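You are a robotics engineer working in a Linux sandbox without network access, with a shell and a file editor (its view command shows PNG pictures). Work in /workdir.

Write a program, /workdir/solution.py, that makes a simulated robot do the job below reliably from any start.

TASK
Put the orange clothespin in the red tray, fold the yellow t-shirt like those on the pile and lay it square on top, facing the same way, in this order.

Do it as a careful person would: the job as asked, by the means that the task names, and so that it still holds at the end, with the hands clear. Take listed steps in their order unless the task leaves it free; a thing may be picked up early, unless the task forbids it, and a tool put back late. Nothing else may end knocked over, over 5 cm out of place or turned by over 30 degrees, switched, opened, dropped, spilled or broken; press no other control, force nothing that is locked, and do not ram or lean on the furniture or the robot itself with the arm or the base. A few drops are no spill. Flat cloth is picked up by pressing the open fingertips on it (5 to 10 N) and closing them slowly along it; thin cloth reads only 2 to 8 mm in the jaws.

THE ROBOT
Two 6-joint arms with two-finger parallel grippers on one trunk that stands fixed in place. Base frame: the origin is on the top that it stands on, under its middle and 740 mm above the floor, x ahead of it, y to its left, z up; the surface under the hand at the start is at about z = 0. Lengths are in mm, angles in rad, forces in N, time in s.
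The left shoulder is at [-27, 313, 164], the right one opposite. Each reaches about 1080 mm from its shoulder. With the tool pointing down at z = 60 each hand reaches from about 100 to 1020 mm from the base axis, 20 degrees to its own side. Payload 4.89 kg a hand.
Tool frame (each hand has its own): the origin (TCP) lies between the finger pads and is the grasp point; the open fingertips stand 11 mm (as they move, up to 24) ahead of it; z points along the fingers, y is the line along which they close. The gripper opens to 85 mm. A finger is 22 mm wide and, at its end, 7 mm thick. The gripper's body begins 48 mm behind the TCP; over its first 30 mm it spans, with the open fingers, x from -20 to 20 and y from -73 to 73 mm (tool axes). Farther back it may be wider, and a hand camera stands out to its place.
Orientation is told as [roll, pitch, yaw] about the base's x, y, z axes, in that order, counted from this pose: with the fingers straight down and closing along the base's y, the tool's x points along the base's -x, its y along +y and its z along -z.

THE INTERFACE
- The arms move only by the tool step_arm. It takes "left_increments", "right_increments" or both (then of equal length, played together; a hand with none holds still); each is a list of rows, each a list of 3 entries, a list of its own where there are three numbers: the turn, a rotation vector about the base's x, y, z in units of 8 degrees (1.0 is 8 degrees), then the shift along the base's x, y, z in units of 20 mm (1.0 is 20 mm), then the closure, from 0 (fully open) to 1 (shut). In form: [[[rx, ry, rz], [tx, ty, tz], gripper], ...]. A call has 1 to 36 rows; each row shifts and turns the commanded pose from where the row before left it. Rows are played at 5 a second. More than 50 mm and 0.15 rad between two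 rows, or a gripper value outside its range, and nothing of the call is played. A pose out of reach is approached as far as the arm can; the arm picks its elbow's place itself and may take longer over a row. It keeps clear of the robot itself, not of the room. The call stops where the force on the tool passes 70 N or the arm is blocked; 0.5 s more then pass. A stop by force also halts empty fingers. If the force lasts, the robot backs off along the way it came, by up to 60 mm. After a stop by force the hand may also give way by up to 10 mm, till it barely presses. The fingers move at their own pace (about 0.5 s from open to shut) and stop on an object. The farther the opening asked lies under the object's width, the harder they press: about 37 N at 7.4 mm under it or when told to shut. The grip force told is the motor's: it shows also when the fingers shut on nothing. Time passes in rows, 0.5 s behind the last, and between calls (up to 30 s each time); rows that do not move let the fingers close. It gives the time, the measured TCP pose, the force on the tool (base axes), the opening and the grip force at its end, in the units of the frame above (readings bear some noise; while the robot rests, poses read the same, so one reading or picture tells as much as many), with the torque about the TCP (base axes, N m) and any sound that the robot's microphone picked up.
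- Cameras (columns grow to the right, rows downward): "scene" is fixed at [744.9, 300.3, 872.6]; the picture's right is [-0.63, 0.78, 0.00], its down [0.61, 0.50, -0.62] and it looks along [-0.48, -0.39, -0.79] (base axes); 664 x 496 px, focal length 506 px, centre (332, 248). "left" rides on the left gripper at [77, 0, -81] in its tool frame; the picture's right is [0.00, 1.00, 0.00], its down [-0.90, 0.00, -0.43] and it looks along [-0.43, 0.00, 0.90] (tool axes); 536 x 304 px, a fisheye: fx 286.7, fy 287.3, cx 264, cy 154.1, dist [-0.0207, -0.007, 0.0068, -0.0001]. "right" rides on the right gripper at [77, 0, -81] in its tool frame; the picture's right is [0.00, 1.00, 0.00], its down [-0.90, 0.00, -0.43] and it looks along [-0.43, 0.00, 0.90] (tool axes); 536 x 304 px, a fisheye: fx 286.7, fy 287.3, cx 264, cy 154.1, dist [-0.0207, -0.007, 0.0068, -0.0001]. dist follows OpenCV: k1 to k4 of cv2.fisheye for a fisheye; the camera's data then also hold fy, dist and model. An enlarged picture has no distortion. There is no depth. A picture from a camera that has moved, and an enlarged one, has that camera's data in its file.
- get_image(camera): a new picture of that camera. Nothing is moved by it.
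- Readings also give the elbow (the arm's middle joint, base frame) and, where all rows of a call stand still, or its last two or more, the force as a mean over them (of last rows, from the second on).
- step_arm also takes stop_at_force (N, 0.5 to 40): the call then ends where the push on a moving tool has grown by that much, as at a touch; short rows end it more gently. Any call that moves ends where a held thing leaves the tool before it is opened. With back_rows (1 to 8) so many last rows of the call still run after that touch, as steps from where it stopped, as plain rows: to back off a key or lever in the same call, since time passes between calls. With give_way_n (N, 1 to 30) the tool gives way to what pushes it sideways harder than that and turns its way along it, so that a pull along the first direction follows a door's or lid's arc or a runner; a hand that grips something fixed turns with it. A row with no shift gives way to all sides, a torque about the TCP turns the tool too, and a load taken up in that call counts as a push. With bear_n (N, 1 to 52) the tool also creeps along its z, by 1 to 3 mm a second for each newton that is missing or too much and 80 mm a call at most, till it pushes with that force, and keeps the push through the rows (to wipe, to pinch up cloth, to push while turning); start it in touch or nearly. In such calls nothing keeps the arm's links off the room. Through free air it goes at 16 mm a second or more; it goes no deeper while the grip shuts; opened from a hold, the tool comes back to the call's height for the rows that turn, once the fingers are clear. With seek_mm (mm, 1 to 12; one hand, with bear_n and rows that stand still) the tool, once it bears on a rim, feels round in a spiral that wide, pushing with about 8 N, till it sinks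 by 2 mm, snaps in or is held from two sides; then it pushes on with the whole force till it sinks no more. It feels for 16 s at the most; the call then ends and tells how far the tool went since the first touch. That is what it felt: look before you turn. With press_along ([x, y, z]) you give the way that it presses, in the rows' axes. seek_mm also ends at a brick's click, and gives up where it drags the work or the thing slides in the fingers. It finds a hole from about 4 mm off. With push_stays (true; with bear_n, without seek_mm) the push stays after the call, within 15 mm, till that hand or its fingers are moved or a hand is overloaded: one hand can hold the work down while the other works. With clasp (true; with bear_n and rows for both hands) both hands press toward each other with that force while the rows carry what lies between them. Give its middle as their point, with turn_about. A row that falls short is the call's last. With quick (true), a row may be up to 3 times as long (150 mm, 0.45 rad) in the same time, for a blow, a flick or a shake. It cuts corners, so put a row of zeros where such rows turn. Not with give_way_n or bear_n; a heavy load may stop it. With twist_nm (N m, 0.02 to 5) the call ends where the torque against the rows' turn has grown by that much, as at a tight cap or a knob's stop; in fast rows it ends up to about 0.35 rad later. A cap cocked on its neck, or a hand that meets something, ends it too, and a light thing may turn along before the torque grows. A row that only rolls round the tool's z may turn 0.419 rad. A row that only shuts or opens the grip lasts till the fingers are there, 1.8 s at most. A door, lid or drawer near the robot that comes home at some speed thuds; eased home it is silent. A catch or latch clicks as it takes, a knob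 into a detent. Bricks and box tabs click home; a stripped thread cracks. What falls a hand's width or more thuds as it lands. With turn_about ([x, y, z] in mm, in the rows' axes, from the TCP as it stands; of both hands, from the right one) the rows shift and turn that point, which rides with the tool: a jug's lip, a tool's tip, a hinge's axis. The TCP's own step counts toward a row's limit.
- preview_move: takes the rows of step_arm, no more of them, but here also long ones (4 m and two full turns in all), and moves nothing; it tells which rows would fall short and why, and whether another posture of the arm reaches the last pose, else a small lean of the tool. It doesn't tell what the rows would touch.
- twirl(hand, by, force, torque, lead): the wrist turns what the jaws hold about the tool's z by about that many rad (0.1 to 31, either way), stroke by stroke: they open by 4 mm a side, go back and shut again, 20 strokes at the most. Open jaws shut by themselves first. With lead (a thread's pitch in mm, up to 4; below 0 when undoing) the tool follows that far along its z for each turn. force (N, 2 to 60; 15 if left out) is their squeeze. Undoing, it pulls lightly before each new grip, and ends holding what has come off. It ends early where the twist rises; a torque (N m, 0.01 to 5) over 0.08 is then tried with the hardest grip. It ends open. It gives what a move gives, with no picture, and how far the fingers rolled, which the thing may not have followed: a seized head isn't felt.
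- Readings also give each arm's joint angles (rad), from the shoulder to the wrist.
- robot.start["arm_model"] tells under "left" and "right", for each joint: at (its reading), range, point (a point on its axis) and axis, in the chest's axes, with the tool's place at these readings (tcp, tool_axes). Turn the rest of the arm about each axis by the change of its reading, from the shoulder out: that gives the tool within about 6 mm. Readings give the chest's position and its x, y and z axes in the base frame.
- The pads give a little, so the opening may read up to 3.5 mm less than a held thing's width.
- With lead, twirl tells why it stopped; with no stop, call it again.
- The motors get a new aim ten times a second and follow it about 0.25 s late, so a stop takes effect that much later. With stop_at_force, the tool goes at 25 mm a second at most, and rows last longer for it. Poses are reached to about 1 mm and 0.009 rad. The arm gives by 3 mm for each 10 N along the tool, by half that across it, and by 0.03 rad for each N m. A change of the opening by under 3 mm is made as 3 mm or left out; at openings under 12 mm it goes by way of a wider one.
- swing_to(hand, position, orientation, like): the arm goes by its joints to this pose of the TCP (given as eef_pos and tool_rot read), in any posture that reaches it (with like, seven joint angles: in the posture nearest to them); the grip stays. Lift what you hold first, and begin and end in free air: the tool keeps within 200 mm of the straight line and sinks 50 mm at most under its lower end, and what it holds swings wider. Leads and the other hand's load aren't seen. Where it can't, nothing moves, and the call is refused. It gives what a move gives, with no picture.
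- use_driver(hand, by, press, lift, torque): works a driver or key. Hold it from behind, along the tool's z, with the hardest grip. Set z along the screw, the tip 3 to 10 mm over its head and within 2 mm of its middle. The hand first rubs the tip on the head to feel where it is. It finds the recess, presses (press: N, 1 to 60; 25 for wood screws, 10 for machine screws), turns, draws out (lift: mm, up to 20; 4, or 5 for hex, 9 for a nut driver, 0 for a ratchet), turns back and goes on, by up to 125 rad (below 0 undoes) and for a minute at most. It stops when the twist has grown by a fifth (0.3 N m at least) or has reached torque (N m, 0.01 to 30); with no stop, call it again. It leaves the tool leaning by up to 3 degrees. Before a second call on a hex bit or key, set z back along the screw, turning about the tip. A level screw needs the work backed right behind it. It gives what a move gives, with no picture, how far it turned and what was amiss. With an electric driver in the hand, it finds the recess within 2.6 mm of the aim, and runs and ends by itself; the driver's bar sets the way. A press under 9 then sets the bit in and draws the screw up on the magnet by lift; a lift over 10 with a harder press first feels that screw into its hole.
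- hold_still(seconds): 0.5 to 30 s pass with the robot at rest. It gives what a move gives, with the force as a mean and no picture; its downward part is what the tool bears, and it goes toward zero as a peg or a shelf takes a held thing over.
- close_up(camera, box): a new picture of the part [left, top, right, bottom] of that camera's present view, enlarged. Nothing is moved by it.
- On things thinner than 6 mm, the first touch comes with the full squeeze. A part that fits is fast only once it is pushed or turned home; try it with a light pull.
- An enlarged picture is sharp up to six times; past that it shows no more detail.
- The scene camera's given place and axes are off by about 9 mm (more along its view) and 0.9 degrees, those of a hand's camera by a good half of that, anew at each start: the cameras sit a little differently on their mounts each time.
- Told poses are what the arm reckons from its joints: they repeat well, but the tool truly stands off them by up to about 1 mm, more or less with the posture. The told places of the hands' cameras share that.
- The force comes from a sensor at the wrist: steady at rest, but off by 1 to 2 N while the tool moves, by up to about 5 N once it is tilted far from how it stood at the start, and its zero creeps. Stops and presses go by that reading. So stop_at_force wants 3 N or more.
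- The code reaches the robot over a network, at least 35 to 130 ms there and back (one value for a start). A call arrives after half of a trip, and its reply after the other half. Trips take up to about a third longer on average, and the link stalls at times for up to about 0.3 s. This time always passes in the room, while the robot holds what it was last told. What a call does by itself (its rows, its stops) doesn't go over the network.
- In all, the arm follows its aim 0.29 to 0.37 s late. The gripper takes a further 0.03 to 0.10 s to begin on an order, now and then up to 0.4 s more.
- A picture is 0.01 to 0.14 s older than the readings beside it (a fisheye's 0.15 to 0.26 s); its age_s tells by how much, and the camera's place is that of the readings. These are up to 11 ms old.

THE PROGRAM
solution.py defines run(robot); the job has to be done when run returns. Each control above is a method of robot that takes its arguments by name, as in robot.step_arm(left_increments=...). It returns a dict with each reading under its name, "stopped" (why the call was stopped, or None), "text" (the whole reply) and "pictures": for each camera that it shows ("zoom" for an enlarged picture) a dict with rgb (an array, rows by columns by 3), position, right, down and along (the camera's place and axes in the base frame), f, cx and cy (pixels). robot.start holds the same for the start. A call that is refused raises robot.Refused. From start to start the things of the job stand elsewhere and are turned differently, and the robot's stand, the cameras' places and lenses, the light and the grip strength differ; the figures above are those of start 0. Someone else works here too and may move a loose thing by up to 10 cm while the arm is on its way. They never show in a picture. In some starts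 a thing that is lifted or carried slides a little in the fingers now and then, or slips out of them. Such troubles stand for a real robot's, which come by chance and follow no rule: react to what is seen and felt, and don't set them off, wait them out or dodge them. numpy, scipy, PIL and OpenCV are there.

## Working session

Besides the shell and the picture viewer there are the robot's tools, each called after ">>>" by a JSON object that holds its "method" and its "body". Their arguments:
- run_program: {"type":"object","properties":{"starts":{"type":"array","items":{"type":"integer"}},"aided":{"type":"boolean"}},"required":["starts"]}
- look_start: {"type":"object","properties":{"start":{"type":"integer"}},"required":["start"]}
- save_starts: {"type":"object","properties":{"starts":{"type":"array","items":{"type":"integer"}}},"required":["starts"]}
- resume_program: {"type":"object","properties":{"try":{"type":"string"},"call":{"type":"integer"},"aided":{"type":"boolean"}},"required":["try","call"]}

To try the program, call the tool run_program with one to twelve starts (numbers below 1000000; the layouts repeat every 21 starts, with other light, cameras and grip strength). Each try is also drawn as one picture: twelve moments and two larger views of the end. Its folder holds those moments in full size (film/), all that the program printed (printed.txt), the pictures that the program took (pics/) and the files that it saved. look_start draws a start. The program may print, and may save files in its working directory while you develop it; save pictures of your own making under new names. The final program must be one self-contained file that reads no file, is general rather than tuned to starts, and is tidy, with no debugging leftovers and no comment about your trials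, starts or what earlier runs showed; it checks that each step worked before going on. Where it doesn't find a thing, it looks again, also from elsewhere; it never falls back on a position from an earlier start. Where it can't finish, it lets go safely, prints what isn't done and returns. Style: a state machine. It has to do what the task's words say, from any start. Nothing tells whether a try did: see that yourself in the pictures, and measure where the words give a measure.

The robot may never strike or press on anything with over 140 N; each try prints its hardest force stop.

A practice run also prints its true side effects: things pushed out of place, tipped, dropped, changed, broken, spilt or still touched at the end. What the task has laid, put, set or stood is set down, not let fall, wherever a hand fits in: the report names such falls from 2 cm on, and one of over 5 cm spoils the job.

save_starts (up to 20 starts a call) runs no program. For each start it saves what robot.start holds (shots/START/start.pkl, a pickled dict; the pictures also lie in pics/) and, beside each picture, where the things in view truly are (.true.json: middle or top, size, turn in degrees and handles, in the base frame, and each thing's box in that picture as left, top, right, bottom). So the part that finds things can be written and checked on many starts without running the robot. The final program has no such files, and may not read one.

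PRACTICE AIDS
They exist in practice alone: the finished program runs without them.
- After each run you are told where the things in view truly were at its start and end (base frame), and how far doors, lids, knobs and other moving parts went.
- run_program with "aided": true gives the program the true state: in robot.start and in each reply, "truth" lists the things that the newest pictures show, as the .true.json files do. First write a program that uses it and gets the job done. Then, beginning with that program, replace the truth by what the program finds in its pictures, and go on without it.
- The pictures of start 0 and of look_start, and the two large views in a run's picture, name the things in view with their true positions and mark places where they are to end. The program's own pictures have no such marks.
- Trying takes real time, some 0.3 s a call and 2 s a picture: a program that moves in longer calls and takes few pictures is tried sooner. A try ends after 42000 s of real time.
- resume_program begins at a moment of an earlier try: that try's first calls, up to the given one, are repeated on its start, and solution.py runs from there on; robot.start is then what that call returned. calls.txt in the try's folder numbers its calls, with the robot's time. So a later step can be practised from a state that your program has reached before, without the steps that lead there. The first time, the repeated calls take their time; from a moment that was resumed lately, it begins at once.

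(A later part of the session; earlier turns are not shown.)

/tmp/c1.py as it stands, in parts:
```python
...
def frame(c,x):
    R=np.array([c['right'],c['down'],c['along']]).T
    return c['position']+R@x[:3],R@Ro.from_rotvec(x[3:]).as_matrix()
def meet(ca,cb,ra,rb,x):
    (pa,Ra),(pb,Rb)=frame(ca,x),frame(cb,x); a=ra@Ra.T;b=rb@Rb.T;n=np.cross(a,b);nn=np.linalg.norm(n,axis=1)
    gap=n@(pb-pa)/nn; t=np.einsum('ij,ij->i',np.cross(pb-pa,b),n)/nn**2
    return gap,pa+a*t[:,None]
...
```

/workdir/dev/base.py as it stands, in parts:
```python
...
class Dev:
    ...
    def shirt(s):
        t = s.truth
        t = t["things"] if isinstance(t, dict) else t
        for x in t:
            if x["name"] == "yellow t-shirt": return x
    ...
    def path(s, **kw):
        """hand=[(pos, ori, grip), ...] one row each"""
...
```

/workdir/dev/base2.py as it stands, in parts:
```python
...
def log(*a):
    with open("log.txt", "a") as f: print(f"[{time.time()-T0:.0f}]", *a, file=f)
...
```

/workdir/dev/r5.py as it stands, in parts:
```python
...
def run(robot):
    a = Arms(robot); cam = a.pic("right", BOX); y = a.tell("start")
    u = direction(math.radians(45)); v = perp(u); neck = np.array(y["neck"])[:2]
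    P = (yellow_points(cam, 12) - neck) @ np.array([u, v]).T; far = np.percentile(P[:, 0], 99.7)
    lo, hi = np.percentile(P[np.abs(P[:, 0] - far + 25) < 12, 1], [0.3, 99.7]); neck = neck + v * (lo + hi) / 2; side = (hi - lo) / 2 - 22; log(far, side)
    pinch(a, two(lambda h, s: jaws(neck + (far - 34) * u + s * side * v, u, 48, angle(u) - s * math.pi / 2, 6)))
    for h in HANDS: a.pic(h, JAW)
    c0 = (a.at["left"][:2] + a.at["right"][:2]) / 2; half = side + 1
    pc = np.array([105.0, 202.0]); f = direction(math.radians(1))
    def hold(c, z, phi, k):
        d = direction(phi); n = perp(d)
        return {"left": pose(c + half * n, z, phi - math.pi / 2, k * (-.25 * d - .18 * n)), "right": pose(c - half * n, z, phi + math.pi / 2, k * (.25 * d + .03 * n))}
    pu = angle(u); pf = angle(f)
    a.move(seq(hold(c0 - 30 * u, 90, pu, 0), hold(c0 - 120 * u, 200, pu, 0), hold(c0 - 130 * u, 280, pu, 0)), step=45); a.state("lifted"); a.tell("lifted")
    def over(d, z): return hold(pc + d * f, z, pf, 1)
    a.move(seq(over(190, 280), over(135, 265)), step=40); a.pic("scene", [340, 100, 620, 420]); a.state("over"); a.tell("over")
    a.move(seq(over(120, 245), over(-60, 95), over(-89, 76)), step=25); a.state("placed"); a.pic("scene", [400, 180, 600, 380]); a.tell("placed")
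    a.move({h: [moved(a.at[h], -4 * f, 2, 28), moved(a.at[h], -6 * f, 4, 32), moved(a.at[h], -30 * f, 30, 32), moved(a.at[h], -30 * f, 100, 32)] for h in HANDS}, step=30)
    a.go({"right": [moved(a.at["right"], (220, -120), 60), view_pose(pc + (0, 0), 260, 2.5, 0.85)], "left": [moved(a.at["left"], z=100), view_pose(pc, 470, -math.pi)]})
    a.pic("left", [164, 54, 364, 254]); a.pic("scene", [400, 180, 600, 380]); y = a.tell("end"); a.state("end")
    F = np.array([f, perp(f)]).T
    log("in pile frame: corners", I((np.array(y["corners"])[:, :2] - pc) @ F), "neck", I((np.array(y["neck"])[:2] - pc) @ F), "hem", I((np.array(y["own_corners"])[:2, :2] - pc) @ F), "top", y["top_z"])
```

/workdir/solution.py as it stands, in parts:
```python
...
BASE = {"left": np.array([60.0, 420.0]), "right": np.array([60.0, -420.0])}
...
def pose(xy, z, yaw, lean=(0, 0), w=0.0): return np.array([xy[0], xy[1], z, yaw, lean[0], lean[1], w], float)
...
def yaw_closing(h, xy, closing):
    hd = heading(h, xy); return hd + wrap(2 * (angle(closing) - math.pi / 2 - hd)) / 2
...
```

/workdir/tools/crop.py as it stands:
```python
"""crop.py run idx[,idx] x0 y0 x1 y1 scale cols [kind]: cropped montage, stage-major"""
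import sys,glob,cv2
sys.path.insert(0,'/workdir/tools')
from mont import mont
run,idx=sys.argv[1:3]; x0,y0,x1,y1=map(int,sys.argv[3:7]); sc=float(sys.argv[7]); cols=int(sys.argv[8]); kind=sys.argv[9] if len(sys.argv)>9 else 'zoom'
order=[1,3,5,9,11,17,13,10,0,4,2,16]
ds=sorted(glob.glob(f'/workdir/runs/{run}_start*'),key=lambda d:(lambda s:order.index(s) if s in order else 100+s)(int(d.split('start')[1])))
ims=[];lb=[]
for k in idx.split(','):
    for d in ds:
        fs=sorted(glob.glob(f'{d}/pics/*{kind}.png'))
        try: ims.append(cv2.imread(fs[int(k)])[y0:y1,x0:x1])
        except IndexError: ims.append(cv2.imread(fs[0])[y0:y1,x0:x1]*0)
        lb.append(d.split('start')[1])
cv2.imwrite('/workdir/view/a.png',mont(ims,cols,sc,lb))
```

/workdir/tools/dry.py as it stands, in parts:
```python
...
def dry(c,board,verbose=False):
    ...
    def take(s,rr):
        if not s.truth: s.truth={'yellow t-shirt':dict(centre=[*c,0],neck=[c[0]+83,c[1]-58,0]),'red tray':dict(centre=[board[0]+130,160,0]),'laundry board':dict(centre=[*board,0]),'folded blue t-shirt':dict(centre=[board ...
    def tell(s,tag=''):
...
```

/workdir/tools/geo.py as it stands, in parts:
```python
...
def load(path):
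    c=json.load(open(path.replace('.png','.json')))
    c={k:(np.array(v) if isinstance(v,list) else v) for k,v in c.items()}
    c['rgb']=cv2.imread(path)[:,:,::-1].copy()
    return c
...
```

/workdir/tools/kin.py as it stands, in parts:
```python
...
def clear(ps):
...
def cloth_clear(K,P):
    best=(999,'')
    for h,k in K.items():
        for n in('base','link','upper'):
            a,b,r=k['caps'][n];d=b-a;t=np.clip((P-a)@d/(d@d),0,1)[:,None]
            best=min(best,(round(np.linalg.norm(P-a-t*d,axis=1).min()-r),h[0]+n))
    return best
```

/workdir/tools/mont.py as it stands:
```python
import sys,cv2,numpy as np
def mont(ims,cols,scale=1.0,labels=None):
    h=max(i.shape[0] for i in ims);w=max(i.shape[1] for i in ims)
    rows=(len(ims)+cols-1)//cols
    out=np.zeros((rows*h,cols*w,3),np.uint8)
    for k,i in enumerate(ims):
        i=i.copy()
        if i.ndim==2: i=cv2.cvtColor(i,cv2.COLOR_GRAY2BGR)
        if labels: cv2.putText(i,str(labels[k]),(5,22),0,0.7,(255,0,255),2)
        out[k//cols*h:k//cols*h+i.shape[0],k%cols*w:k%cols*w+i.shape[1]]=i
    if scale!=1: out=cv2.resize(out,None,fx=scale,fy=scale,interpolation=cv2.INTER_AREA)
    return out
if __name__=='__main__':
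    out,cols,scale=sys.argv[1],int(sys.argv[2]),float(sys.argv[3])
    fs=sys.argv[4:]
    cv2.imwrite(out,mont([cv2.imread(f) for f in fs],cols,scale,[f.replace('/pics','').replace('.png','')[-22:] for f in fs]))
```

View /workdir/view/a.png

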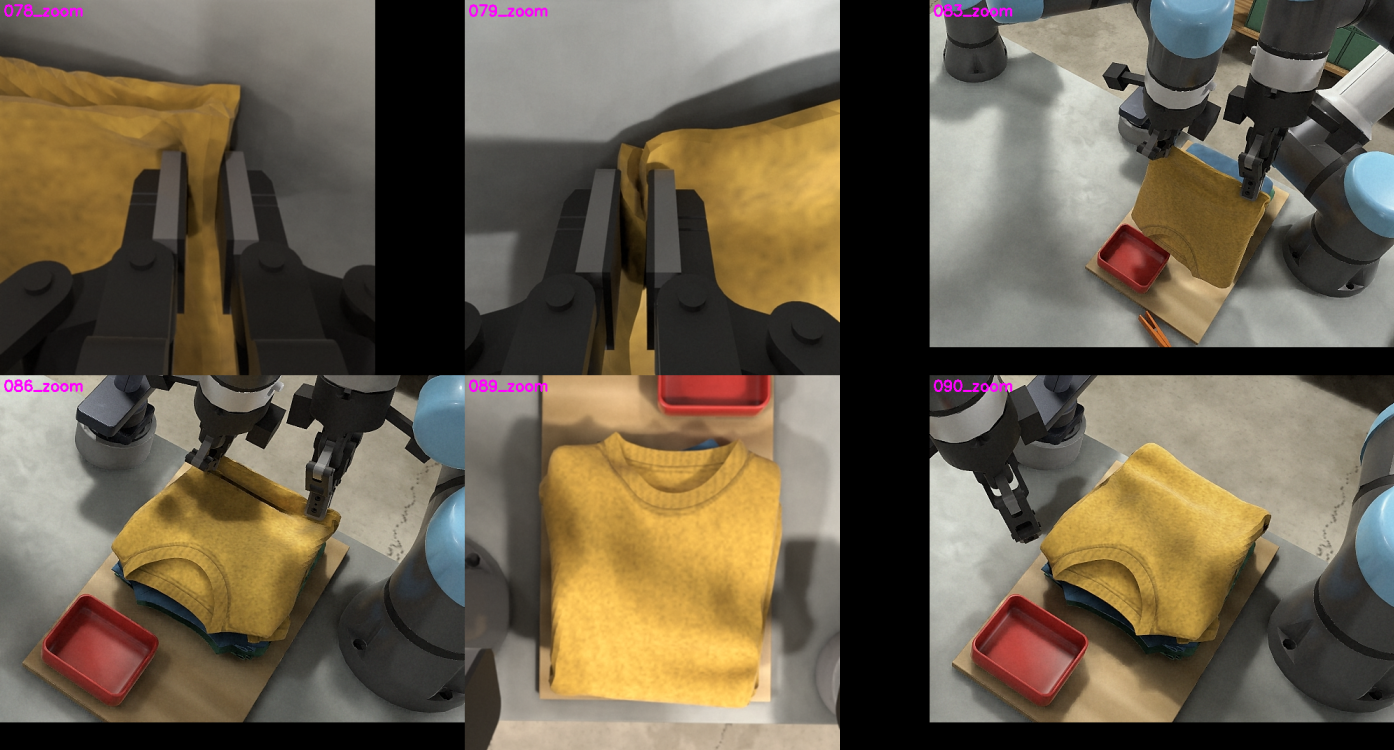

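```bash
cd /workdir
cat /tmp/c1.py; cat runs/007_start0/pics/$(ls runs/007_start0/pics | grep zoom.json | head -1); ls runs/007_start0/pics | head -20 | tr '\n' ' '; python3 tools/crop.py 007 0,2,4,6 0 0 536 536 0.22 12
```

```text
import sys,glob,time;sys.path.insert(0,'/workdir/tools')
from geo import *
from scipy.spatial.transform import Rotation as Ro
from scipy.optimize import least_squares
def feats(c):
    g=cv2.cvtColor(c['rgb'],cv2.COLOR_RGB2GRAY)
    g=cv2.createCLAHE(3,(4,4)).apply(cv2.GaussianBlur(g,(0,0),0.8))
    k,d=cv2.SIFT_create(3000,contrastThreshold=0.01).detectAndCompute(g,None)
    p=np.array([q.pt for q in k]); r=np.c_[(p-[c['cx'],c['cy']])/c['f'],np.ones(len(p))]
    return r/np.linalg.norm(r,axis=1)[:,None],d
def frame(c,x):
    R=np.array([c['right'],c['down'],c['along']]).T
    return c['position']+R@x[:3],R@Ro.from_rotvec(x[3:]).as_matrix()
def meet(ca,cb,ra,rb,x):
    (pa,Ra),(pb,Rb)=frame(ca,x),frame(cb,x); a=ra@Ra.T;b=rb@Rb.T;n=np.cross(a,b);nn=np.linalg.norm(n,axis=1)
    gap=n@(pb-pa)/nn; t=np.einsum('ij,ij->i',np.cross(pb-pa,b),n)/nn**2
    return gap,pa+a*t[:,None]
for s in (0,1,2,3,5,9,10,11,13,16,17):
  fs=sorted(glob.glob(f'/workdir/runs/006_start{s}/pics/*zoom.png'))[:6]
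  for hand in (0,1):
    t0=time.time();C=[load(f) for f in fs[hand::2]];F=[feats(c) for c in C];M=[]
    for i in range(3):
      for j in range(i):
        m=[a for a,b in cv2.BFMatcher().knnMatch(F[i][1],F[j][1],k=2) if a.distance<0.8*b.distance]
        ra=F[i][0][[a.queryIdx for a in m]];rb=F[j][0][[a.trainIdx for a in m]]
        g,P=meet(C[i],C[j],ra,rb,np.zeros(6));ok=(abs(g)<25)&(P[:,2]>-100)&(P[:,2]<160)
        M.append((C[i],C[j],ra[ok],rb[ok]))
    sig=np.array([4,4,4,.007,.007,.007])
    def res(x): return np.concatenate([meet(*m,x*sig)[0]/0.7 for m in M]+[x])
    x=np.zeros(6)
    for sc in (8,3,1): r=least_squares(res,x,loss='cauchy',f_scale=sc);x=r.x
    cov=np.sqrt(np.diag(np.linalg.inv(r.jac.T@r.jac)))*sig
    Z=np.concatenate([meet(*m,x*sig)[1][abs(meet(*m,x*sig)[0])<1,2] for m in M])
    print(s,hand,[len(m[2]) for m in M],(abs(r.fun)<1.5).sum(),(x*sig)[:3].round(1),np.degrees(x*sig)[3:].round(2),'sd',cov[:3].round(1),np.degrees(cov[3:]).round(2),'z',np.percentile(Z,[10,30,50]).round(0),round(time.time()-t0,1))
{"position": [290.6, 156.6, 450.7], "right": [0.0001, 1.0, 0.0006], "down": [1.0, -0.0001, 0.0021], "along": [0.0021, 0.0006, -1.0], "f": 407.5, "cx": 267.8, "cy": 268.0, "age_s": 0.172}000_left.json 000_left.png 000_right.json 000_right.png 000_scene.json 000_scene.png 002_left.json 002_left.png 003_right.json 003_right.png 005_zoom.json 005_zoom.png 006_zoom.json 006_zoom.png 009_zoom.json 009_zoom.png 010_zoom.json 010_zoom.png 012_zoom.json 012_zoom.png Traceback (most recent call last):
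  File "/workdir/tools/crop.py", line 12, in <module>
    try: ims.append(cv2.imread(fs[int(k)])[y0:y1,x0:x1])
                               ~~^^^^^^^^
IndexError: list index out of range

During handling of the above exception, another exception occurred:

Traceback (most recent call last):
  File "/workdir/tools/crop.py", line 13, in <module>
    except IndexError: ims.append(cv2.imread(fs[0])[y0:y1,x0:x1]*0)
                                             ~~^^^
IndexError: list index out of range
```

View /workdir/view/a.png

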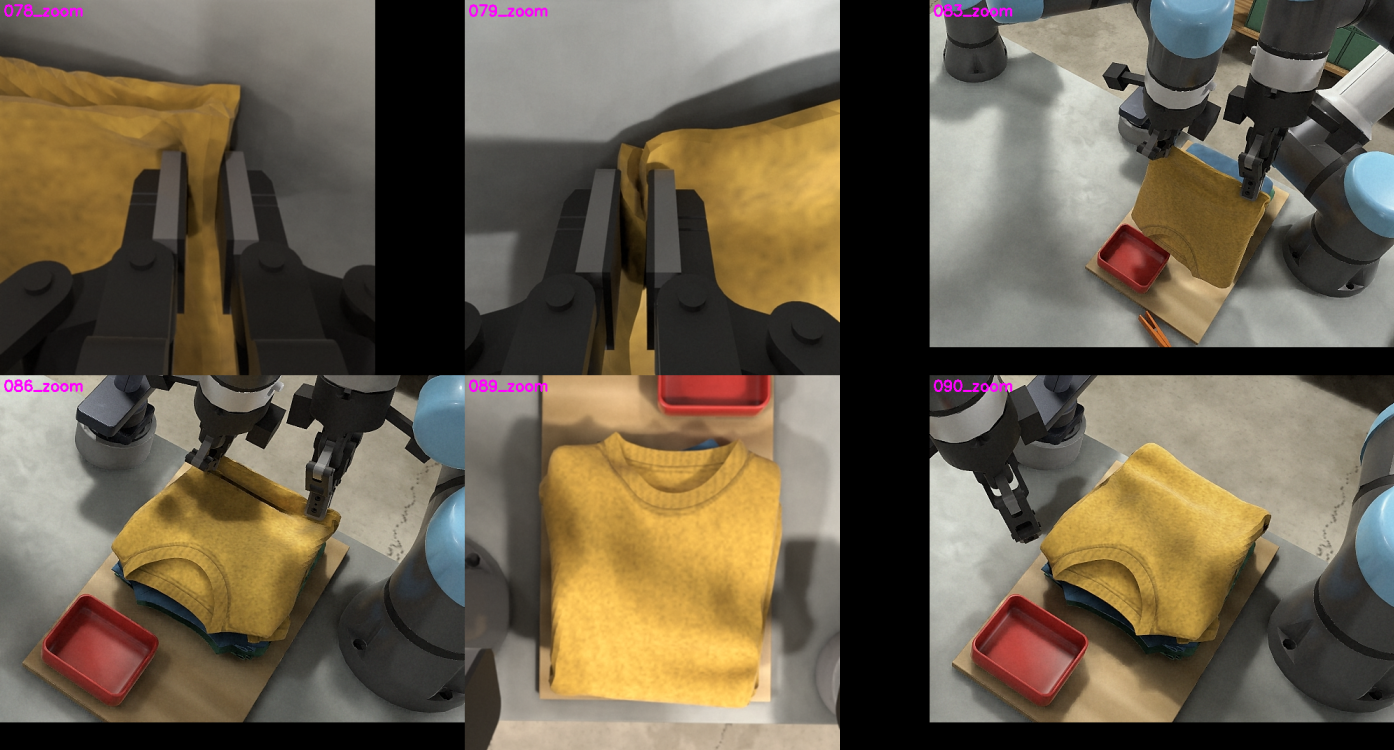

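```bash
cd /workdir && rm -f view/a.png && sed -i 's/except IndexError: ims.append(cv2.imread(fs\[0\])\[y0:y1,x0:x1\]\*0)/except IndexError: continue/' tools/crop.py && mkdir -p src && cat > src/p0_head.py <<'E'
"""Clothespin into the tray, then the t-shirt folded and laid on the pile.

Lengths are in mm and angles in rad, in the robot's base frame. On the shirt, u runs from the
neck to the hem and v across it. The left hand's camera watches the tray, the clothespin and
the pile; the right hand's camera watches the shirt.
"""
import math
from dataclasses import dataclass

import cv2
import numpy as np
from scipy.optimize import least_squares
from scipy.spatial.transform import Rotation

HANDS = ("left", "right")
SIDE = {"left": 1, "right": -1}
SHOULDER = {"left": np.array([60.0, 420.0]), "right": np.array([60.0, -420.0])}
TOOL_DOWN = np.diag([-1.0, 1.0, -1.0])
CAMERA_ON_TOOL = np.array([77.0, 0.0, -81.0])
CAMERA_PITCH = 0.4445
AHEAD, LEFTWARD = np.array([1.0, 0.0]), np.array([0.0, 1.0])


class Setback(Exception):
    """A step did not work; the job looks again and goes on from what it sees."""


# ---------------------------------------------------------------- plane geometry

def unit(v):
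    return np.asarray(v, float) / np.linalg.norm(v)


def perp(v):
    return np.array([-v[1], v[0]])


def direction(a):
    return np.array([math.cos(a), math.sin(a)])


def angle(v):
    return math.atan2(v[1], v[0])


def wrap(a):
    return (a + math.pi) % (2 * math.pi) - math.pi


def distance(a, b):
    return float(np.linalg.norm(np.asarray(a)[:2] - np.asarray(b)[:2]))


@dataclass
class Frame:
    """Axes on the table: u from the origin along `u`, v to the left of that."""
    origin: np.ndarray
    u: np.ndarray

    @property
    def v(self):
        return perp(self.u)

    def at(self, u, v=0.0):
        return self.origin + u * self.u + v * self.v

    def local(self, points):
        return (np.asarray(points) - self.origin) @ np.array([self.u, self.v]).T


E
cat > src/p2_eye.py <<'E'
# ---------------------------------------------------------------- cameras

class View:
    """An undistorted picture from a hand's camera, with the error of its mount taken out."""

    def __init__(self, picture, mount):
        self.picture = picture
        self.position, self.axes = self.placed(mount)
        self.centre, self.focal = np.array([picture["cx"], picture["cy"]]), picture["f"]

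    def placed(self, mount):
        axes = np.array([self.picture[k] for k in ("right", "down", "along")], float).T
        return self.picture["position"] + axes @ mount[:3], axes @ Rotation.from_rotvec(mount[3:]).as_matrix()

    def sight(self, points):
        """Unit rays to these points, in the camera's axes."""
        rays = (points - self.position) @ self.axes
        return rays / np.linalg.norm(rays, axis=-1, keepdims=True)

    def plan(self, z, frame, half, step=1.0):
        """The picture as seen straight down on the level z, `half` mm to each side of the frame."""
        ticks = np.arange(-half, half, step)
        grid = frame.origin + ticks[:, None, None] * frame.u + ticks[None, :, None] * frame.v
        rays = self.sight(np.dstack([grid, np.full(grid.shape[:2], z)]))
        pixel = (self.centre + self.focal * rays[..., :2] / np.maximum(rays[..., 2:], 1e-3)).astype(np.float32)
        rgb = np.ascontiguousarray(self.picture["rgb"])
        seen = cv2.remap(np.ones(rgb.shape[:2], np.uint8), pixel, None, cv2.INTER_NEAREST) > 0
        return Plan(cv2.remap(rgb, pixel, None, cv2.INTER_LINEAR), seen, grid, step)


class Plan:
    """A top view: `grid` holds each pixel's place on the table."""

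    def __init__(self, rgb, seen, grid, step):
        self.rgb, self.seen, self.grid, self.step = rgb, seen, grid, step

    def places(self, columns_rows):
        corner, down, right = self.grid[0, 0], self.grid[1, 0], self.grid[0, 1]
        return corner + np.asarray(columns_rows, float) @ np.array([right - corner, down - corner])


def landmarks(view, around):
    """Features near the table top: their places, rays and descriptors."""
    level = 15.0
    plan = view.plan(level, Frame(around, AHEAD), 260, 0.8)
    grey = cv2.cvtColor(plan.rgb, cv2.COLOR_RGB2GRAY)
    grey[~plan.seen] = np.median(grey[plan.seen])
    grey = cv2.createCLAHE(3, (4, 4)).apply(cv2.GaussianBlur(grey, (0, 0), 0.9))
    inside = cv2.erode(plan.seen.astype(np.uint8), np.ones((15, 15)))
    sift = cv2.SIFT_create(2500, contrastThreshold=0.01)
    spots = {(round(k.pt[0]), round(k.pt[1])): k for k in sift.detect(grey, inside)}
    upright = [cv2.KeyPoint(*k.pt, k.size, 0, k.response, k.octave) for k in spots.values()]
    upright, descriptors = sift.compute(grey, upright)
    places = plan.places([k.pt for k in upright]).reshape(-1, 2)
    return places, view.sight(np.column_stack([places, np.full(len(places), level)])), descriptors


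def ray_gaps(first, second, rays_first, rays_second, mount):
    """By how much the rays of two views miss each other, and the heights where they meet."""
    (p, axes_p), (q, axes_q) = first.placed(mount), second.placed(mount)
    a, b = rays_first @ axes_p.T, rays_second @ axes_q.T
    normal = np.cross(a, b)
    size = np.linalg.norm(normal, axis=1) + 1e-9
    reach = np.einsum("ij,ij->i", np.cross(q - p, b), normal) / size ** 2
    return normal @ (q - p) / size, p[2] + a[:, 2] * reach


def calibrate(pictures, around):
    """The mount error (shift, turn) that makes several views of one spot agree, and how many
    features support it."""
    views = [View(p, np.zeros(6)) for p in pictures]
    marks = [landmarks(v, around) for v in views]
    pairs = []
    for i, (places, rays, descriptors) in enumerate(marks):
        for j, (other_places, other_rays, other_descriptors) in enumerate(marks[:i]):
            if min(len(places), len(other_places)) < 3:
                continue
            near = (np.linalg.norm(places[:, None] - other_places[None], axis=2) < 60).astype(np.uint8)
            found = cv2.BFMatcher().knnMatch(descriptors, other_descriptors, k=2, mask=near)
            found = [m[0] for m in found if len(m) == 2 and m[0].distance < 0.75 * m[1].distance]
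            a, b = rays[[m.queryIdx for m in found]], other_rays[[m.trainIdx for m in found]]
            gap, z = ray_gaps(views[i], views[j], a, b, np.zeros(6))
            likely = (np.abs(gap) < 30) & (z > -100) & (z < 160)
            pairs.append((views[i], views[j], a[likely], b[likely]))
    spread = np.array([4, 4, 4, 0.01, 0.01, 0.015])

    def misfit(x):
        return np.concatenate([ray_gaps(*pair, x * spread)[0] / 0.7 for pair in pairs] + [x])

    x = np.zeros(6)
    for scale in (10, 3, 1):
        x = least_squares(misfit, x, loss="cauchy", f_scale=scale).x
    return x * spread, int((np.abs(misfit(x)[:-6]) < 1.5).sum())


E
cat > tools/lib.py <<'E'
import sys,glob,re,json,time,pickle;sys.path.insert(0,'/workdir/tools')
from geo import load;from mont import mont
for f in sorted(glob.glob('/workdir/src/p[0-3]*.py')): exec(compile(open(f).read(),f,'exec'))
def zooms(run,s): return [load(f) for f in sorted(glob.glob(f'/workdir/runs/{run}_start{s}/pics/*zoom.png'))]
def truth(s):
    T={}
    for f in glob.glob(f'/workdir/shots/{s%21}/pics/*.true.json'):
        d=json.load(open(f))
        for t in (d if isinstance(d,list) else d.get('things',d.get('truth',[]))): T[t['name']]=t
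    return T
def told(run,s,tag):
    l=[l for l in open(f'/workdir/runs/{run}_start{s}/log.txt') if f'] {tag} own' in l]
    return [(np.array(eval(re.search(r'own (\[\[.*?\]\])',k).group(1)),float),np.array(eval(re.search(r'neck (\[.*?\])',k).group(1)),float)) for k in l]
def show(ims,cols,sc,lb=None,name='a'): cv2.imwrite(f'/workdir/view/{name}.png',mont([np.ascontiguousarray(i[:,:,::-1]) if i.ndim==3 else i for i in ims],cols,sc,lb))
def axis_hit(p): return p['position'][:2]-p['along'][:2]*p['position'][2]/p['along'][2]
E
cat > /tmp/c2.py <<'E'
exec(open('/workdir/tools/lib.py').read())
M={}
for s in (0,1,2,3,5,9,10,11,13,16,17):
    Z=zooms('007',s)
    for h in (0,1):
        t=time.time();P=Z[h:8:2];m,n=calibrate(P,axis_hit(P[0]));M[s,h]=m
        subs=[calibrate(P[:k]+P[k+1:],axis_hit(P[0]))[0] for k in (0,2)]
        def hit(m):
            v=View(Z[11],m);d=v.axes@np.array([[0,0,1],[.35,.35,1]]).T;return (v.position[:,None]-d*v.position[2]/d[2])[:2].T
        print(s,h,n,m[:3].round(1),np.degrees(m[3:]).round(2),'shift',np.linalg.norm(hit(m)-hit(m*0),axis=1).round(1),'subsets',[np.linalg.norm(hit(m)-hit(k),axis=1).max().round(1) for k in subs],round((time.time()-t)/2.4,1))
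pickle.dump(M,open('/workdir/dev/mounts.pkl','wb'))
E
python3 /tmp/c2.py
```

```text
0 0 301 [-2.9  1.9 -0.6] [ 0.17 -0.57 -0.13] shift [8.7 9.4] subsets [np.float64(2.1), np.float64(1.9)] 0.7
0 1 1253 [ 4.6 -2.6  5. ] [ 0.09 -0.13 -0.31] shift [4.9 7.5] subsets [np.float64(0.6), np.float64(0.5)] 1.2
1 0 387 [-4.8 -2.   8.3] [-0.37 -0.18 -0.13] shift [6.8 8.9] subsets [np.float64(7.8), np.float64(2.3)] 0.6
1 1 783 [0.8 2.2 1.6] [-0.16  0.11  0.21] shift [4.3 5. ] subsets [np.float64(0.9), np.float64(0.6)] 1.3
2 0 196 [ 1.6 -5.8 10.4] [ 0.18  0.18 -0.15] shift [ 8.5 12.8] subsets [np.float64(35.0), np.float64(5.7)] 1.3
2 1 1123 [3.6 2.9 5.8] [ 0.49  0.24 -0.25] shift [6.4 7.4] subsets [np.float64(4.0), np.float64(0.7)] 1.2
3 0 312 [-1.1  3.8 11.9] [-0.71  0.1  -1.04] shift [11.1  4.8] subsets [np.float64(8.2), np.float64(1.8)] 1.2
3 1 510 [ 1.3 -4.5 -9.6] [0.05 0.32 0.57] shift [6.8 6.5] subsets [np.float64(6.4), np.float64(4.3)] 1.2
5 0 316 [-0.9  4.9  4.4] [-0.15 -0.01  0.87] shift [ 6.6 10.4] subsets [np.float64(5.8), np.float64(3.4)] 1.2
5 1 1345 [-6.6 -3.1  2.9] [-0.14  0.25 -0.18] shift [4.4 4.9] subsets [np.float64(2.8), np.float64(1.0)] 1.2
9 0 464 [-2.   0.2 -1.2] [0.27 0.09 0.79] shift [2.8 3.9] subsets [np.float64(6.4), np.float64(1.2)] 0.6
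9 1 502 [-2.5  1.7  2.1] [ 0.01 -0.39 -1.07] shift [6.7 5.8] subsets [np.float64(5.2), np.float64(4.3)] 1.2
10 0 493 [ 2.4 -2.9  5.8] [-0.37 -0.48 -0.12] shift [2.6 4.9] subsets [np.float64(3.2), np.float64(2.0)] 0.8
10 1 1055 [-1.   0.3 -1.7] [-0.56  0.13 -0.15] shift [6.1 8.4] subsets [np.float64(3.0), np.float64(1.9)] 1.1
11 0 445 [ 3.8 -0.6  7.2] [0.07 0.16 0.27] shift [5.6 3.5] subsets [np.float64(2.3), np.float64(4.2)] 0.7
11 1 1130 [ 1.2 -1.9 -8.3] [ 0.68 -0.15 -0.05] shift [9.  8.3] subsets [np.float64(2.3), np.float64(8.1)] 1.2
13 0 361 [-2.5 -3.9 -7.2] [-0.15 -0.34  0.92] shift [6.5 8.2] subsets [np.float64(6.7), np.float64(6.9)] 1.1
13 1 1129 [ 2.7 -5.1 -8. ] [ 0.1  -0.31  0.35] shift [6.2 2.8] subsets [np.float64(2.6), np.float64(3.4)] 1.2
16 0 426 [-0.7  1.2 -0.1] [-0.43 -0.04  0.87] shift [ 5.7 10.9] subsets [np.float64(7.2), np.float64(1.5)] 1.1
16 1 977 [2.4 3.7 9.9] [-0.25  0.09 -0.33] shift [7.1 2.8] subsets [np.float64(2.8), np.float64(2.3)] 1.2
17 0 492 [-0.8  1.  -1.4] [-0.09 -0.06  0.44] shift [2.4 5. ] subsets [np.float64(0.7), np.float64(1.7)] 0.7
17 1 538 [ 4.1 -0.2 -6.8] [-0.09 -0.33 -0.5 ] shift [1.  4.6] subsets [np.float64(3.0), np.float64(1.9)] 1.3
```

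```bash
cd /workdir && cat > /tmp/c3.py <<'E'
exec(open('/workdir/tools/lib.py').read())
M=pickle.load(open('/workdir/dev/mounts.pkl','rb'))
np.set_printoptions(precision=2,suppress=True,linewidth=200)
def patch(v,P,r=3):
    ray=v.sight(np.array(P,float));px=(v.centre+v.focal*ray[:2]/ray[2]).round().astype(int)
    return np.median(v.picture['rgb'][px[1]-r:px[1]+r+1,px[0]-r:px[0]+r+1].reshape(-1,3),0)
ims=[]
for s in (0,1,2,3,5,9,10,11,13,16,17):
    Z=zooms('007',s);L=open(f'/workdir/runs/007_start{s}/log.txt').read()
    pile=eval(re.search(r"(\{'name': 'folded blue.*\})",L).group(1));pc=np.array(pile['centre'])
    pin=np.array(truth(s)['orange clothespin']['centre'])
    v=View(Z[0],M[s,0]);vp=View(Z[8],M[s,0]);vr=View(Z[11],M[s,1])
    def ch(c,g): c=np.log((c+4)/(g+4));return np.array([c[0]-c[1],c[1]-c[2],c[1]])
    g=patch(v,[470,130,0],15);gr=patch(vr,[330,-330,0],10)
    own,neck=told('007',s,'S2')[0]
    tr=truth(s).get('red tray')
    print(s,'grey',g,'board',ch(patch(vp,pc+(0,0,-31)+np.array([135,90,0])),g),'blue',ch(patch(vp,pc+(0,0,11)),g),'tray',ch(patch(v,tr['centre']),g) if tr else None,'shirt',ch(patch(vr,(own[0]+neck)/2+(0,0,0),8),gr),'floor',ch(patch(vr,[860,-200,0],8),gr))
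    p=v.plan(15,Frame(np.array([250.,230.]),AHEAD),200);ims.append(p.rgb)
show(ims,6,0.6)
E
python3 /tmp/c3.py
```

```text
0 grey [138. 135. 128.] board [ 0.2   0.31 -0.06] blue [-0.34 -0.26 -0.38] tray [ 1.07  0.06 -0.87] shirt [ 0.25  0.74 -0.3 ] floor [ 0.1   0.12 -0.3 ]
1 grey [133. 133. 123.] board [ 0.2   0.33 -0.07] blue [-0.34 -0.25 -0.25] tray [ 1.07  0.04 -0.89] shirt [ 0.24  0.78 -0.16] floor [ 0.04  0.03 -1.1 ]
2 grey [166. 172. 172.] board [ 0.16  0.28 -0.36] blue [-0.35 -0.24 -0.35] tray None shirt [ 0.25  0.77 -0.18] floor [ 0.02 -0.01 -0.28]
3 grey [139. 143. 138.] board [ 0.21  0.3  -0.23] blue [-0.35 -0.25 -0.31] tray None shirt [ 0.26  0.76 -0.05] floor [0.14 0.13 0.18]
5 grey [158. 161. 150.] board [ 0.19  0.34 -0.25] blue [-0.33 -0.24 -0.34] tray [ 1.05  0.05 -0.87] shirt [ 0.25  0.8  -0.06] floor [0.13 0.13 0.08]
9 grey [144. 152. 152.] board [ 0.17  0.29 -0.12] blue [-0.36 -0.24 -0.46] tray [ 1.06  0.03 -0.91] shirt [ 0.24  0.76 -0.23] floor [ 0.13  0.12 -0.09]
10 grey [178. 169. 151.] board [ 0.18  0.32 -0.17] blue [-0.34 -0.24 -0.31] tray [ 1.01  0.07 -0.88] shirt [ 0.24  0.76 -0.07] floor [0.12 0.11 0.07]
11 grey [123. 127. 121.] board [ 0.21  0.33 -0.09] blue [-0.35 -0.24 -0.29] tray [ 1.09  0.08 -0.92] shirt [ 0.25  0.78 -0.21] floor [ 0.12  0.13 -0.07]
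13 grey [167. 170. 173.] board [ 0.18  0.31 -0.28] blue [-0.36 -0.24 -0.44] tray [ 1.05  0.05 -0.91] shirt [ 0.23  0.77 -0.08] floor [0.13 0.11 0.1 ]
16 grey [177. 181. 173.] board [ 0.17  0.3  -0.24] blue [-0.35 -0.23 -0.35] tray [ 1.02  0.05 -0.86] shirt [ 0.23  0.77 -0.07] floor [ 0.02 -0.   -0.31]
17 grey [166. 159. 146.] board [ 0.19  0.32 -0.21] blue [-0.34 -0.24 -0.31] tray None shirt [ 0.24  0.8  -0.06] floor [0.13 0.14 0.05]
```

View /workdir/view/a.png

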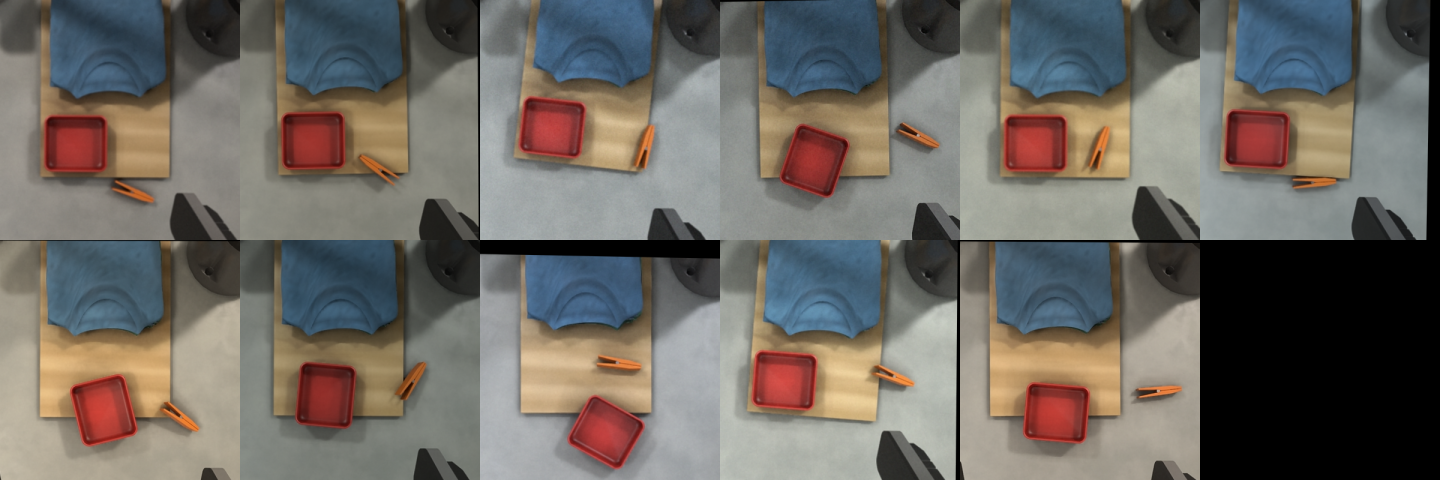

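```bash
cd /workdir
cat > /tmp/lay.py <<'E'
import sys;sys.path.insert(0,'/workdir/tools')
from kin import *
def margins(N,phi,T,bx,tray):
    u=direction(phi);v=perp(u);at=lambda a,b:N+a*u+b*v;m={}
    pts=np.array([at(a,s*b) for a,b in((-17,55),(45,160),(90,240),(150,205),(300,162),(420,162),(-80,55),(20,230)) for s in(1,-1)])
    fing=np.array([at(a,s*b) for a,b in((400,185),(100,262)) for s in(1,-1)])
    m['table']=T-max(pts[:,0].max(),fing[:,0].max()-12)
    A=np.vstack([pts,fing]);d=np.maximum(np.abs(A-(bx,195))-(185,120),0);m['board']=np.hypot(*d.T).min()-10
    m['tray']=np.linalg.norm(A-tray,axis=1).min()-75
    m['base']=min(np.linalg.norm(A-BASE['right'],axis=1).min()-90,np.linalg.norm(A-(-10,0),axis=1).min()-70)
    if min(m.values())<0: return m
    def hb(a,z,ln): return {h:pose(at(a,s*150),z,phi-math.pi/2,ln*u) for h,s in zip(HANDS,(1,-1))}
    def chk(tag,ps,cloth=None):
        o,K=clear(ps)
        if 'IK' in o: m[tag]=-99;return
        m[tag]=min([x[0]-12 for x in o.values() if isinstance(x,tuple)]+[800-k['D'] for k in K.values()])
        if cloth is not None: m[tag+'c']=cloth_clear(K,cloth)[0]
    chk('S',hb(-105,465,.5),np.array([[*at(-105,b),z] for b in np.linspace(-180,180,9) for z in(100,160,220,300,400)]))
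    chk('H',hb(400,13,.2))
    for s in(1,-1):
        for tag,b,c,w in(('a',150,215,48),('b',50,-10,20)):
            p,q=at(400,s*b),at(100,s*c)
            chk(f'{tag}{s}',{'left':pose(p,2,yaw_closing('left',p,v),w=w),'right':pose(q,2,yaw_closing('right',q,v),w=w)})
    chk('half',{h:pose(at(55,s*68),22,phi-s*math.pi/2,.15*s*v-.3*u,24) for h,s in zip(HANDS,(1,-1))})
    return m
for T,bx,tray in((790,158,(339,190)),(790,156,(282,125)),(695,60,(218,191)),(670,35,(200,185))):
    print(T)
    for ph in(30,45,55,65,75):
        R=[]
        for x in range(200,460,20):
            for y in range(-400,-100,20):
                m=margins(np.array([x,y],float),math.radians(ph),T,bx,np.array(tray));R.append((min(m.values()),x,y,sorted(m,key=m.get)[:3]))
        R.sort(reverse=True);print('  ',ph,[(round(r[0]),*r[1:]) for r in R[:2]],flush=True)
E
python3 /tmp/lay.py
```

```text
790
   30 [(19, 280, -240, ['Sc', 'board', 'half']), (17, 300, -240, ['a-1', 'board', 'Sc'])]
   45 [(38, 340, -240, ['table', 'half', 'board']), (35, 320, -240, ['Sc', 'half', 'board'])]
   55 [(32, 380, -220, ['tray', 'table', 'half']), (32, 380, -240, ['half', 'table', 'tray'])]
   65 [(17, 440, -260, ['half', 'S', 'table']), (17, 440, -240, ['H', 'half', 'table'])]
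   75 [(-1, 440, -320, ['S', 'tray', 'half']), (-3, 380, -380, ['board', 'tray', 'base'])]
790
   30 [(19, 280, -240, ['Sc', 'tray', 'board']), (17, 300, -240, ['tray', 'a-1', 'board'])]
   45 [(38, 340, -240, ['table', 'tray', 'half']), (35, 320, -240, ['Sc', 'tray', 'half'])]
   55 [(32, 380, -240, ['half', 'table', 'tray']), (32, 360, -240, ['half', 'Sc', 'tray'])]
   65 [(23, 400, -220, ['tray', 'half', 'board']), (23, 400, -200, ['H', 'tray', 'half'])]
   75 [(5, 440, -220, ['tray', 'S', 'board']), (4, 440, -200, ['tray', 'H', 'board'])]
695
   30 [(0, 240, -220, ['Sc', 'half', 'board']), (-2, 240, -400, ['base', 'table', 'board'])]
   45 [(10, 260, -220, ['Sc', 'table', 'board']), (9, 260, -200, ['board', 'table', 'Sc'])]
   55 [(25, 280, -200, ['board', 'Sc', 'tray']), (21, 300, -200, ['table', 'board', 'Sc'])]
   65 [(29, 340, -200, ['half', 'table', 'tray']), (24, 340, -220, ['half', 'Sc', 'table'])]
   75 [(20, 400, -180, ['half', 'H', 'table']), (17, 400, -200, ['half', 'S', 'table'])]
670
   30 [(-10, 200, -360, ['base', 'table', 'board']), (-10, 220, -160, ['board', 'tray', 'table'])]
   45 [(9, 240, -200, ['board', 'Sc', 'table']), (3, 220, -200, ['Sc', 'board', 'base'])]
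   55 [(18, 260, -200, ['Sc', 'board', 'tray']), (16, 280, -200, ['table', 'board', 'Sc'])]
   65 [(25, 320, -200, ['table', 'half', 'Sc']), (22, 320, -180, ['board', 'table', 'tray'])]
   75 [(20, 380, -180, ['table', 'half', 'tray']), (20, 380, -160, ['H', 'table', 'half'])]
```

```bash
cd /workdir && python3 - <<'E'
s=open('src/p2_eye.py').read()
s=s.replace('''    def __init__(self, picture, mount):
        self.picture = picture
''','''    def __init__(self, picture, mount, grey=(0.0, 0.0)):
        self.picture, self.grey = picture, grey
''').replace("seen, grid, step)\n\n\nclass Plan","seen, grid, step, self.grey)\n\n\nclass Plan")
a=s.index('class Plan:');b=s.index('def landmarks')
s=s[:a]+'''def tint(rgb):
    """ln(red / green) and ln(green / blue), which shade and brightness leave alone."""
    light = np.log(cv2.GaussianBlur(rgb.astype(np.float32), (0, 0), 1.0) + 4)
    return light[..., :2] - light[..., 1:]


def table_tint(pictures):
    """The camera's colour cast, from the grey that fills most of these pictures."""
    tints = np.vstack([tint(p["rgb"])[::4, ::4].reshape(-1, 2) for p in pictures])
    grey = np.zeros(2)
    for width in (0.3, 0.15, 0.08):
        grey = np.median(tints[np.abs(tints - grey).max(axis=1) < width], axis=0)
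    return grey


COLOURS = {  # least and most of each of the two tints
    "yellow": ((0.05, 0.50), (0.44, 2.5)),
    "orange": ((0.44, 0.36), (1.3, 2.5)),
    "red": ((0.60, -0.3), (2.5, 0.30)),
    "blue": ((-1.5, -1.0), (-0.17, -0.10)),
    "wood": ((0.10, 0.21), (0.35, 0.48)),
}


class Plan:
    """A top view: `grid` holds each pixel's place on the table."""

    def __init__(self, rgb, seen, grid, step, grey):
        self.rgb, self.seen, self.grid, self.step = rgb, seen, grid, step
        self.tint = tint(rgb) - grey

    def places(self, columns_rows):
        corner, down, right = self.grid[0, 0], self.grid[1, 0], self.grid[0, 1]
        return corner + np.asarray(columns_rows, float) @ np.array([right - corner, down - corner])

    def mask(self, colour):
        least, most = COLOURS[colour]
        hits = ((self.tint > least) & (self.tint < most)).all(axis=2) & self.seen & (self.rgb.max(axis=2) > 22)
        return cv2.morphologyEx(hits.astype(np.uint8), cv2.MORPH_OPEN, np.ones((3, 3)))

    def patches(self, mask, least_area):
        """The outlines of the mask's patches, as places on the table, the largest first."""
        outlines = cv2.findContours(mask, cv2.RETR_EXTERNAL, cv2.CHAIN_APPROX_NONE)[0]
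        outlines = sorted(outlines, key=cv2.contourArea, reverse=True)
        return [self.places(o[:, 0]) for o in outlines if cv2.contourArea(o) * self.step ** 2 > least_area]


'''+s[b:]
open('src/p2_eye.py','w').write(s)
E
cat > /tmp/c4.py <<'E'
exec(open('/workdir/tools/lib.py').read())
M=pickle.load(open('/workdir/dev/mounts.pkl','rb'))
np.set_printoptions(precision=1,suppress=True,linewidth=200)
ims=[]
for s in (0,1,2,3,5,9,10,11,13,16,17):
    Z=zooms('007',s);g=table_tint(Z[1:8:2]);out=[]
    for k,tag in((10,'S1'),(11,'S2')):
        own,neck=told('007',s,tag)[0];u=unit(own[:2,:2].mean(0)-neck[:2]) if k==11 else AHEAD;F=Frame(own[:2,:2].mean(0),u)
        for m in (M[s,1],np.zeros(6)):
            p=View(Z[k],m,g).plan(2,Frame(axis_hit(Z[k]),AHEAD),400);o=F.local(p.patches(p.mask('yellow'),5000)[0]);t=F.local(own[:2,:2]);t=t[np.argsort(t[:,1])]
            e=[]
            for c,sg in zip(t,(-1,1)):
                e+=[o[(abs(o[:,1]-c[1]+sg*20)<8)&(abs(o[:,0])<30),0].mean()-c[0],o[(abs(o[:,0]-c[0]+15)<6)&(abs(o[:,1]-c[1])<30),1].mean()-c[1]]
            out.append(np.array(e))
    print(s,'S1',out[0],'S2',out[2],' uncal S2',out[3])
    if s in(0,1,3,11):
        y=truth(s)['yellow t-shirt'];c=np.array(y['centre'][:2]);dl=angle(np.array(y['neck'][:2])-c)-math.atan2(-58,83);F=Frame(c,direction(dl))
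        P=[View(z,M[s,1],g).plan(3,F,160,0.7) for z in Z[1:8:2]+[Z[9]]];hull=np.prod([p.mask('yellow')|~p.seen for p in P],0).astype(np.uint8)
        im=P[-1].rgb.copy();cv2.drawContours(im,cv2.findContours(hull,0,1)[0],-1,(0,0,255),1)
        for q in [(-33,-98),(-28,100)]: cv2.circle(im,(int((q[1]+160)/.7),int((q[0]+160)/.7)),4,(255,0,255),-1)
        for q in F.local(np.array(y['own_corners'])[:,:2]): cv2.circle(im,(int((q[1]+160)/.7),int((q[0]+160)/.7)),3,(0,255,0),-1)
        ims.append(im)
show(ims[:3],3,1)
E
rm -f view/a.png; python3 /tmp/c4.py
```

```text
0 S1 [3.6 4.2 0.7 0.6] S2 [ 7.5 -0.9  2.4 -1. ]  uncal S2 [13.5 -6.5  8.8 -3.6]
1 S1 [ 1.6  1.4  0.7 -4.5] S2 [ 2.6 -2.1  2.7 -7.8]  uncal S2 [-0.8 -2.5 -1.7 -8.5]
2 S1 [ 1.7  0.7  0.8 -0.3] S2 [ 3.2 -2.9  0.4 -4. ]  uncal S2 [  9.3 -13.3   5.7  -9. ]
3 S1 [ 0.3 -1.   3.5 -7.1] S2 [ 8.9 -7.7  2.5 -9.6]  uncal S2 [ 12.4  -8.8 -12.9 -14.7]
5 S1 [ 3.8  2.7  1.7 -1.3] S2 [ 7.4 -2.3 -0.8 -1.6]  uncal S2 [9.9 0.2 1.9 2.8]
9 S1 [ 3.9  1.6 -0.9 -1.3] S2 [ 5.1 -3.9 12.   6.2]  uncal S2 [ 1.5 -0.6 14.  10.8]
10 S1 [ 2.2 -2.4  1.3 -2.2] S2 [-0.1  1.1  4.3 -4.4]  uncal S2 [-8.3  3.  -3.3 -7.4]
11 S1 [ 1.9 -0.3 -1.1 -2.8] S2 [-2.7 -1.7 -0.9 -5.2]  uncal S2 [ 4.8 -2.   7.  -5.9]
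13 S1 [ 1.  -1.9  2.1 -4.9] S2 [ 9.2 -5.3  0.2 -5.9]  uncal S2 [13.4 -1.9  3.4 -5.5]
16 S1 [ 3.5 -1.4  0.8 -3.4] S2 [ 3.7 -4.3 -0.1 -2.3]  uncal S2 [ -1.6 -11.1  -3.1  -4.9]
17 S1 [-0.2  0.4 -2.7 -5.2] S2 [-3.7  0.2 -1.6 -2.7]  uncal S2 [-8.5  2.1 -3.6 -6.7]
```

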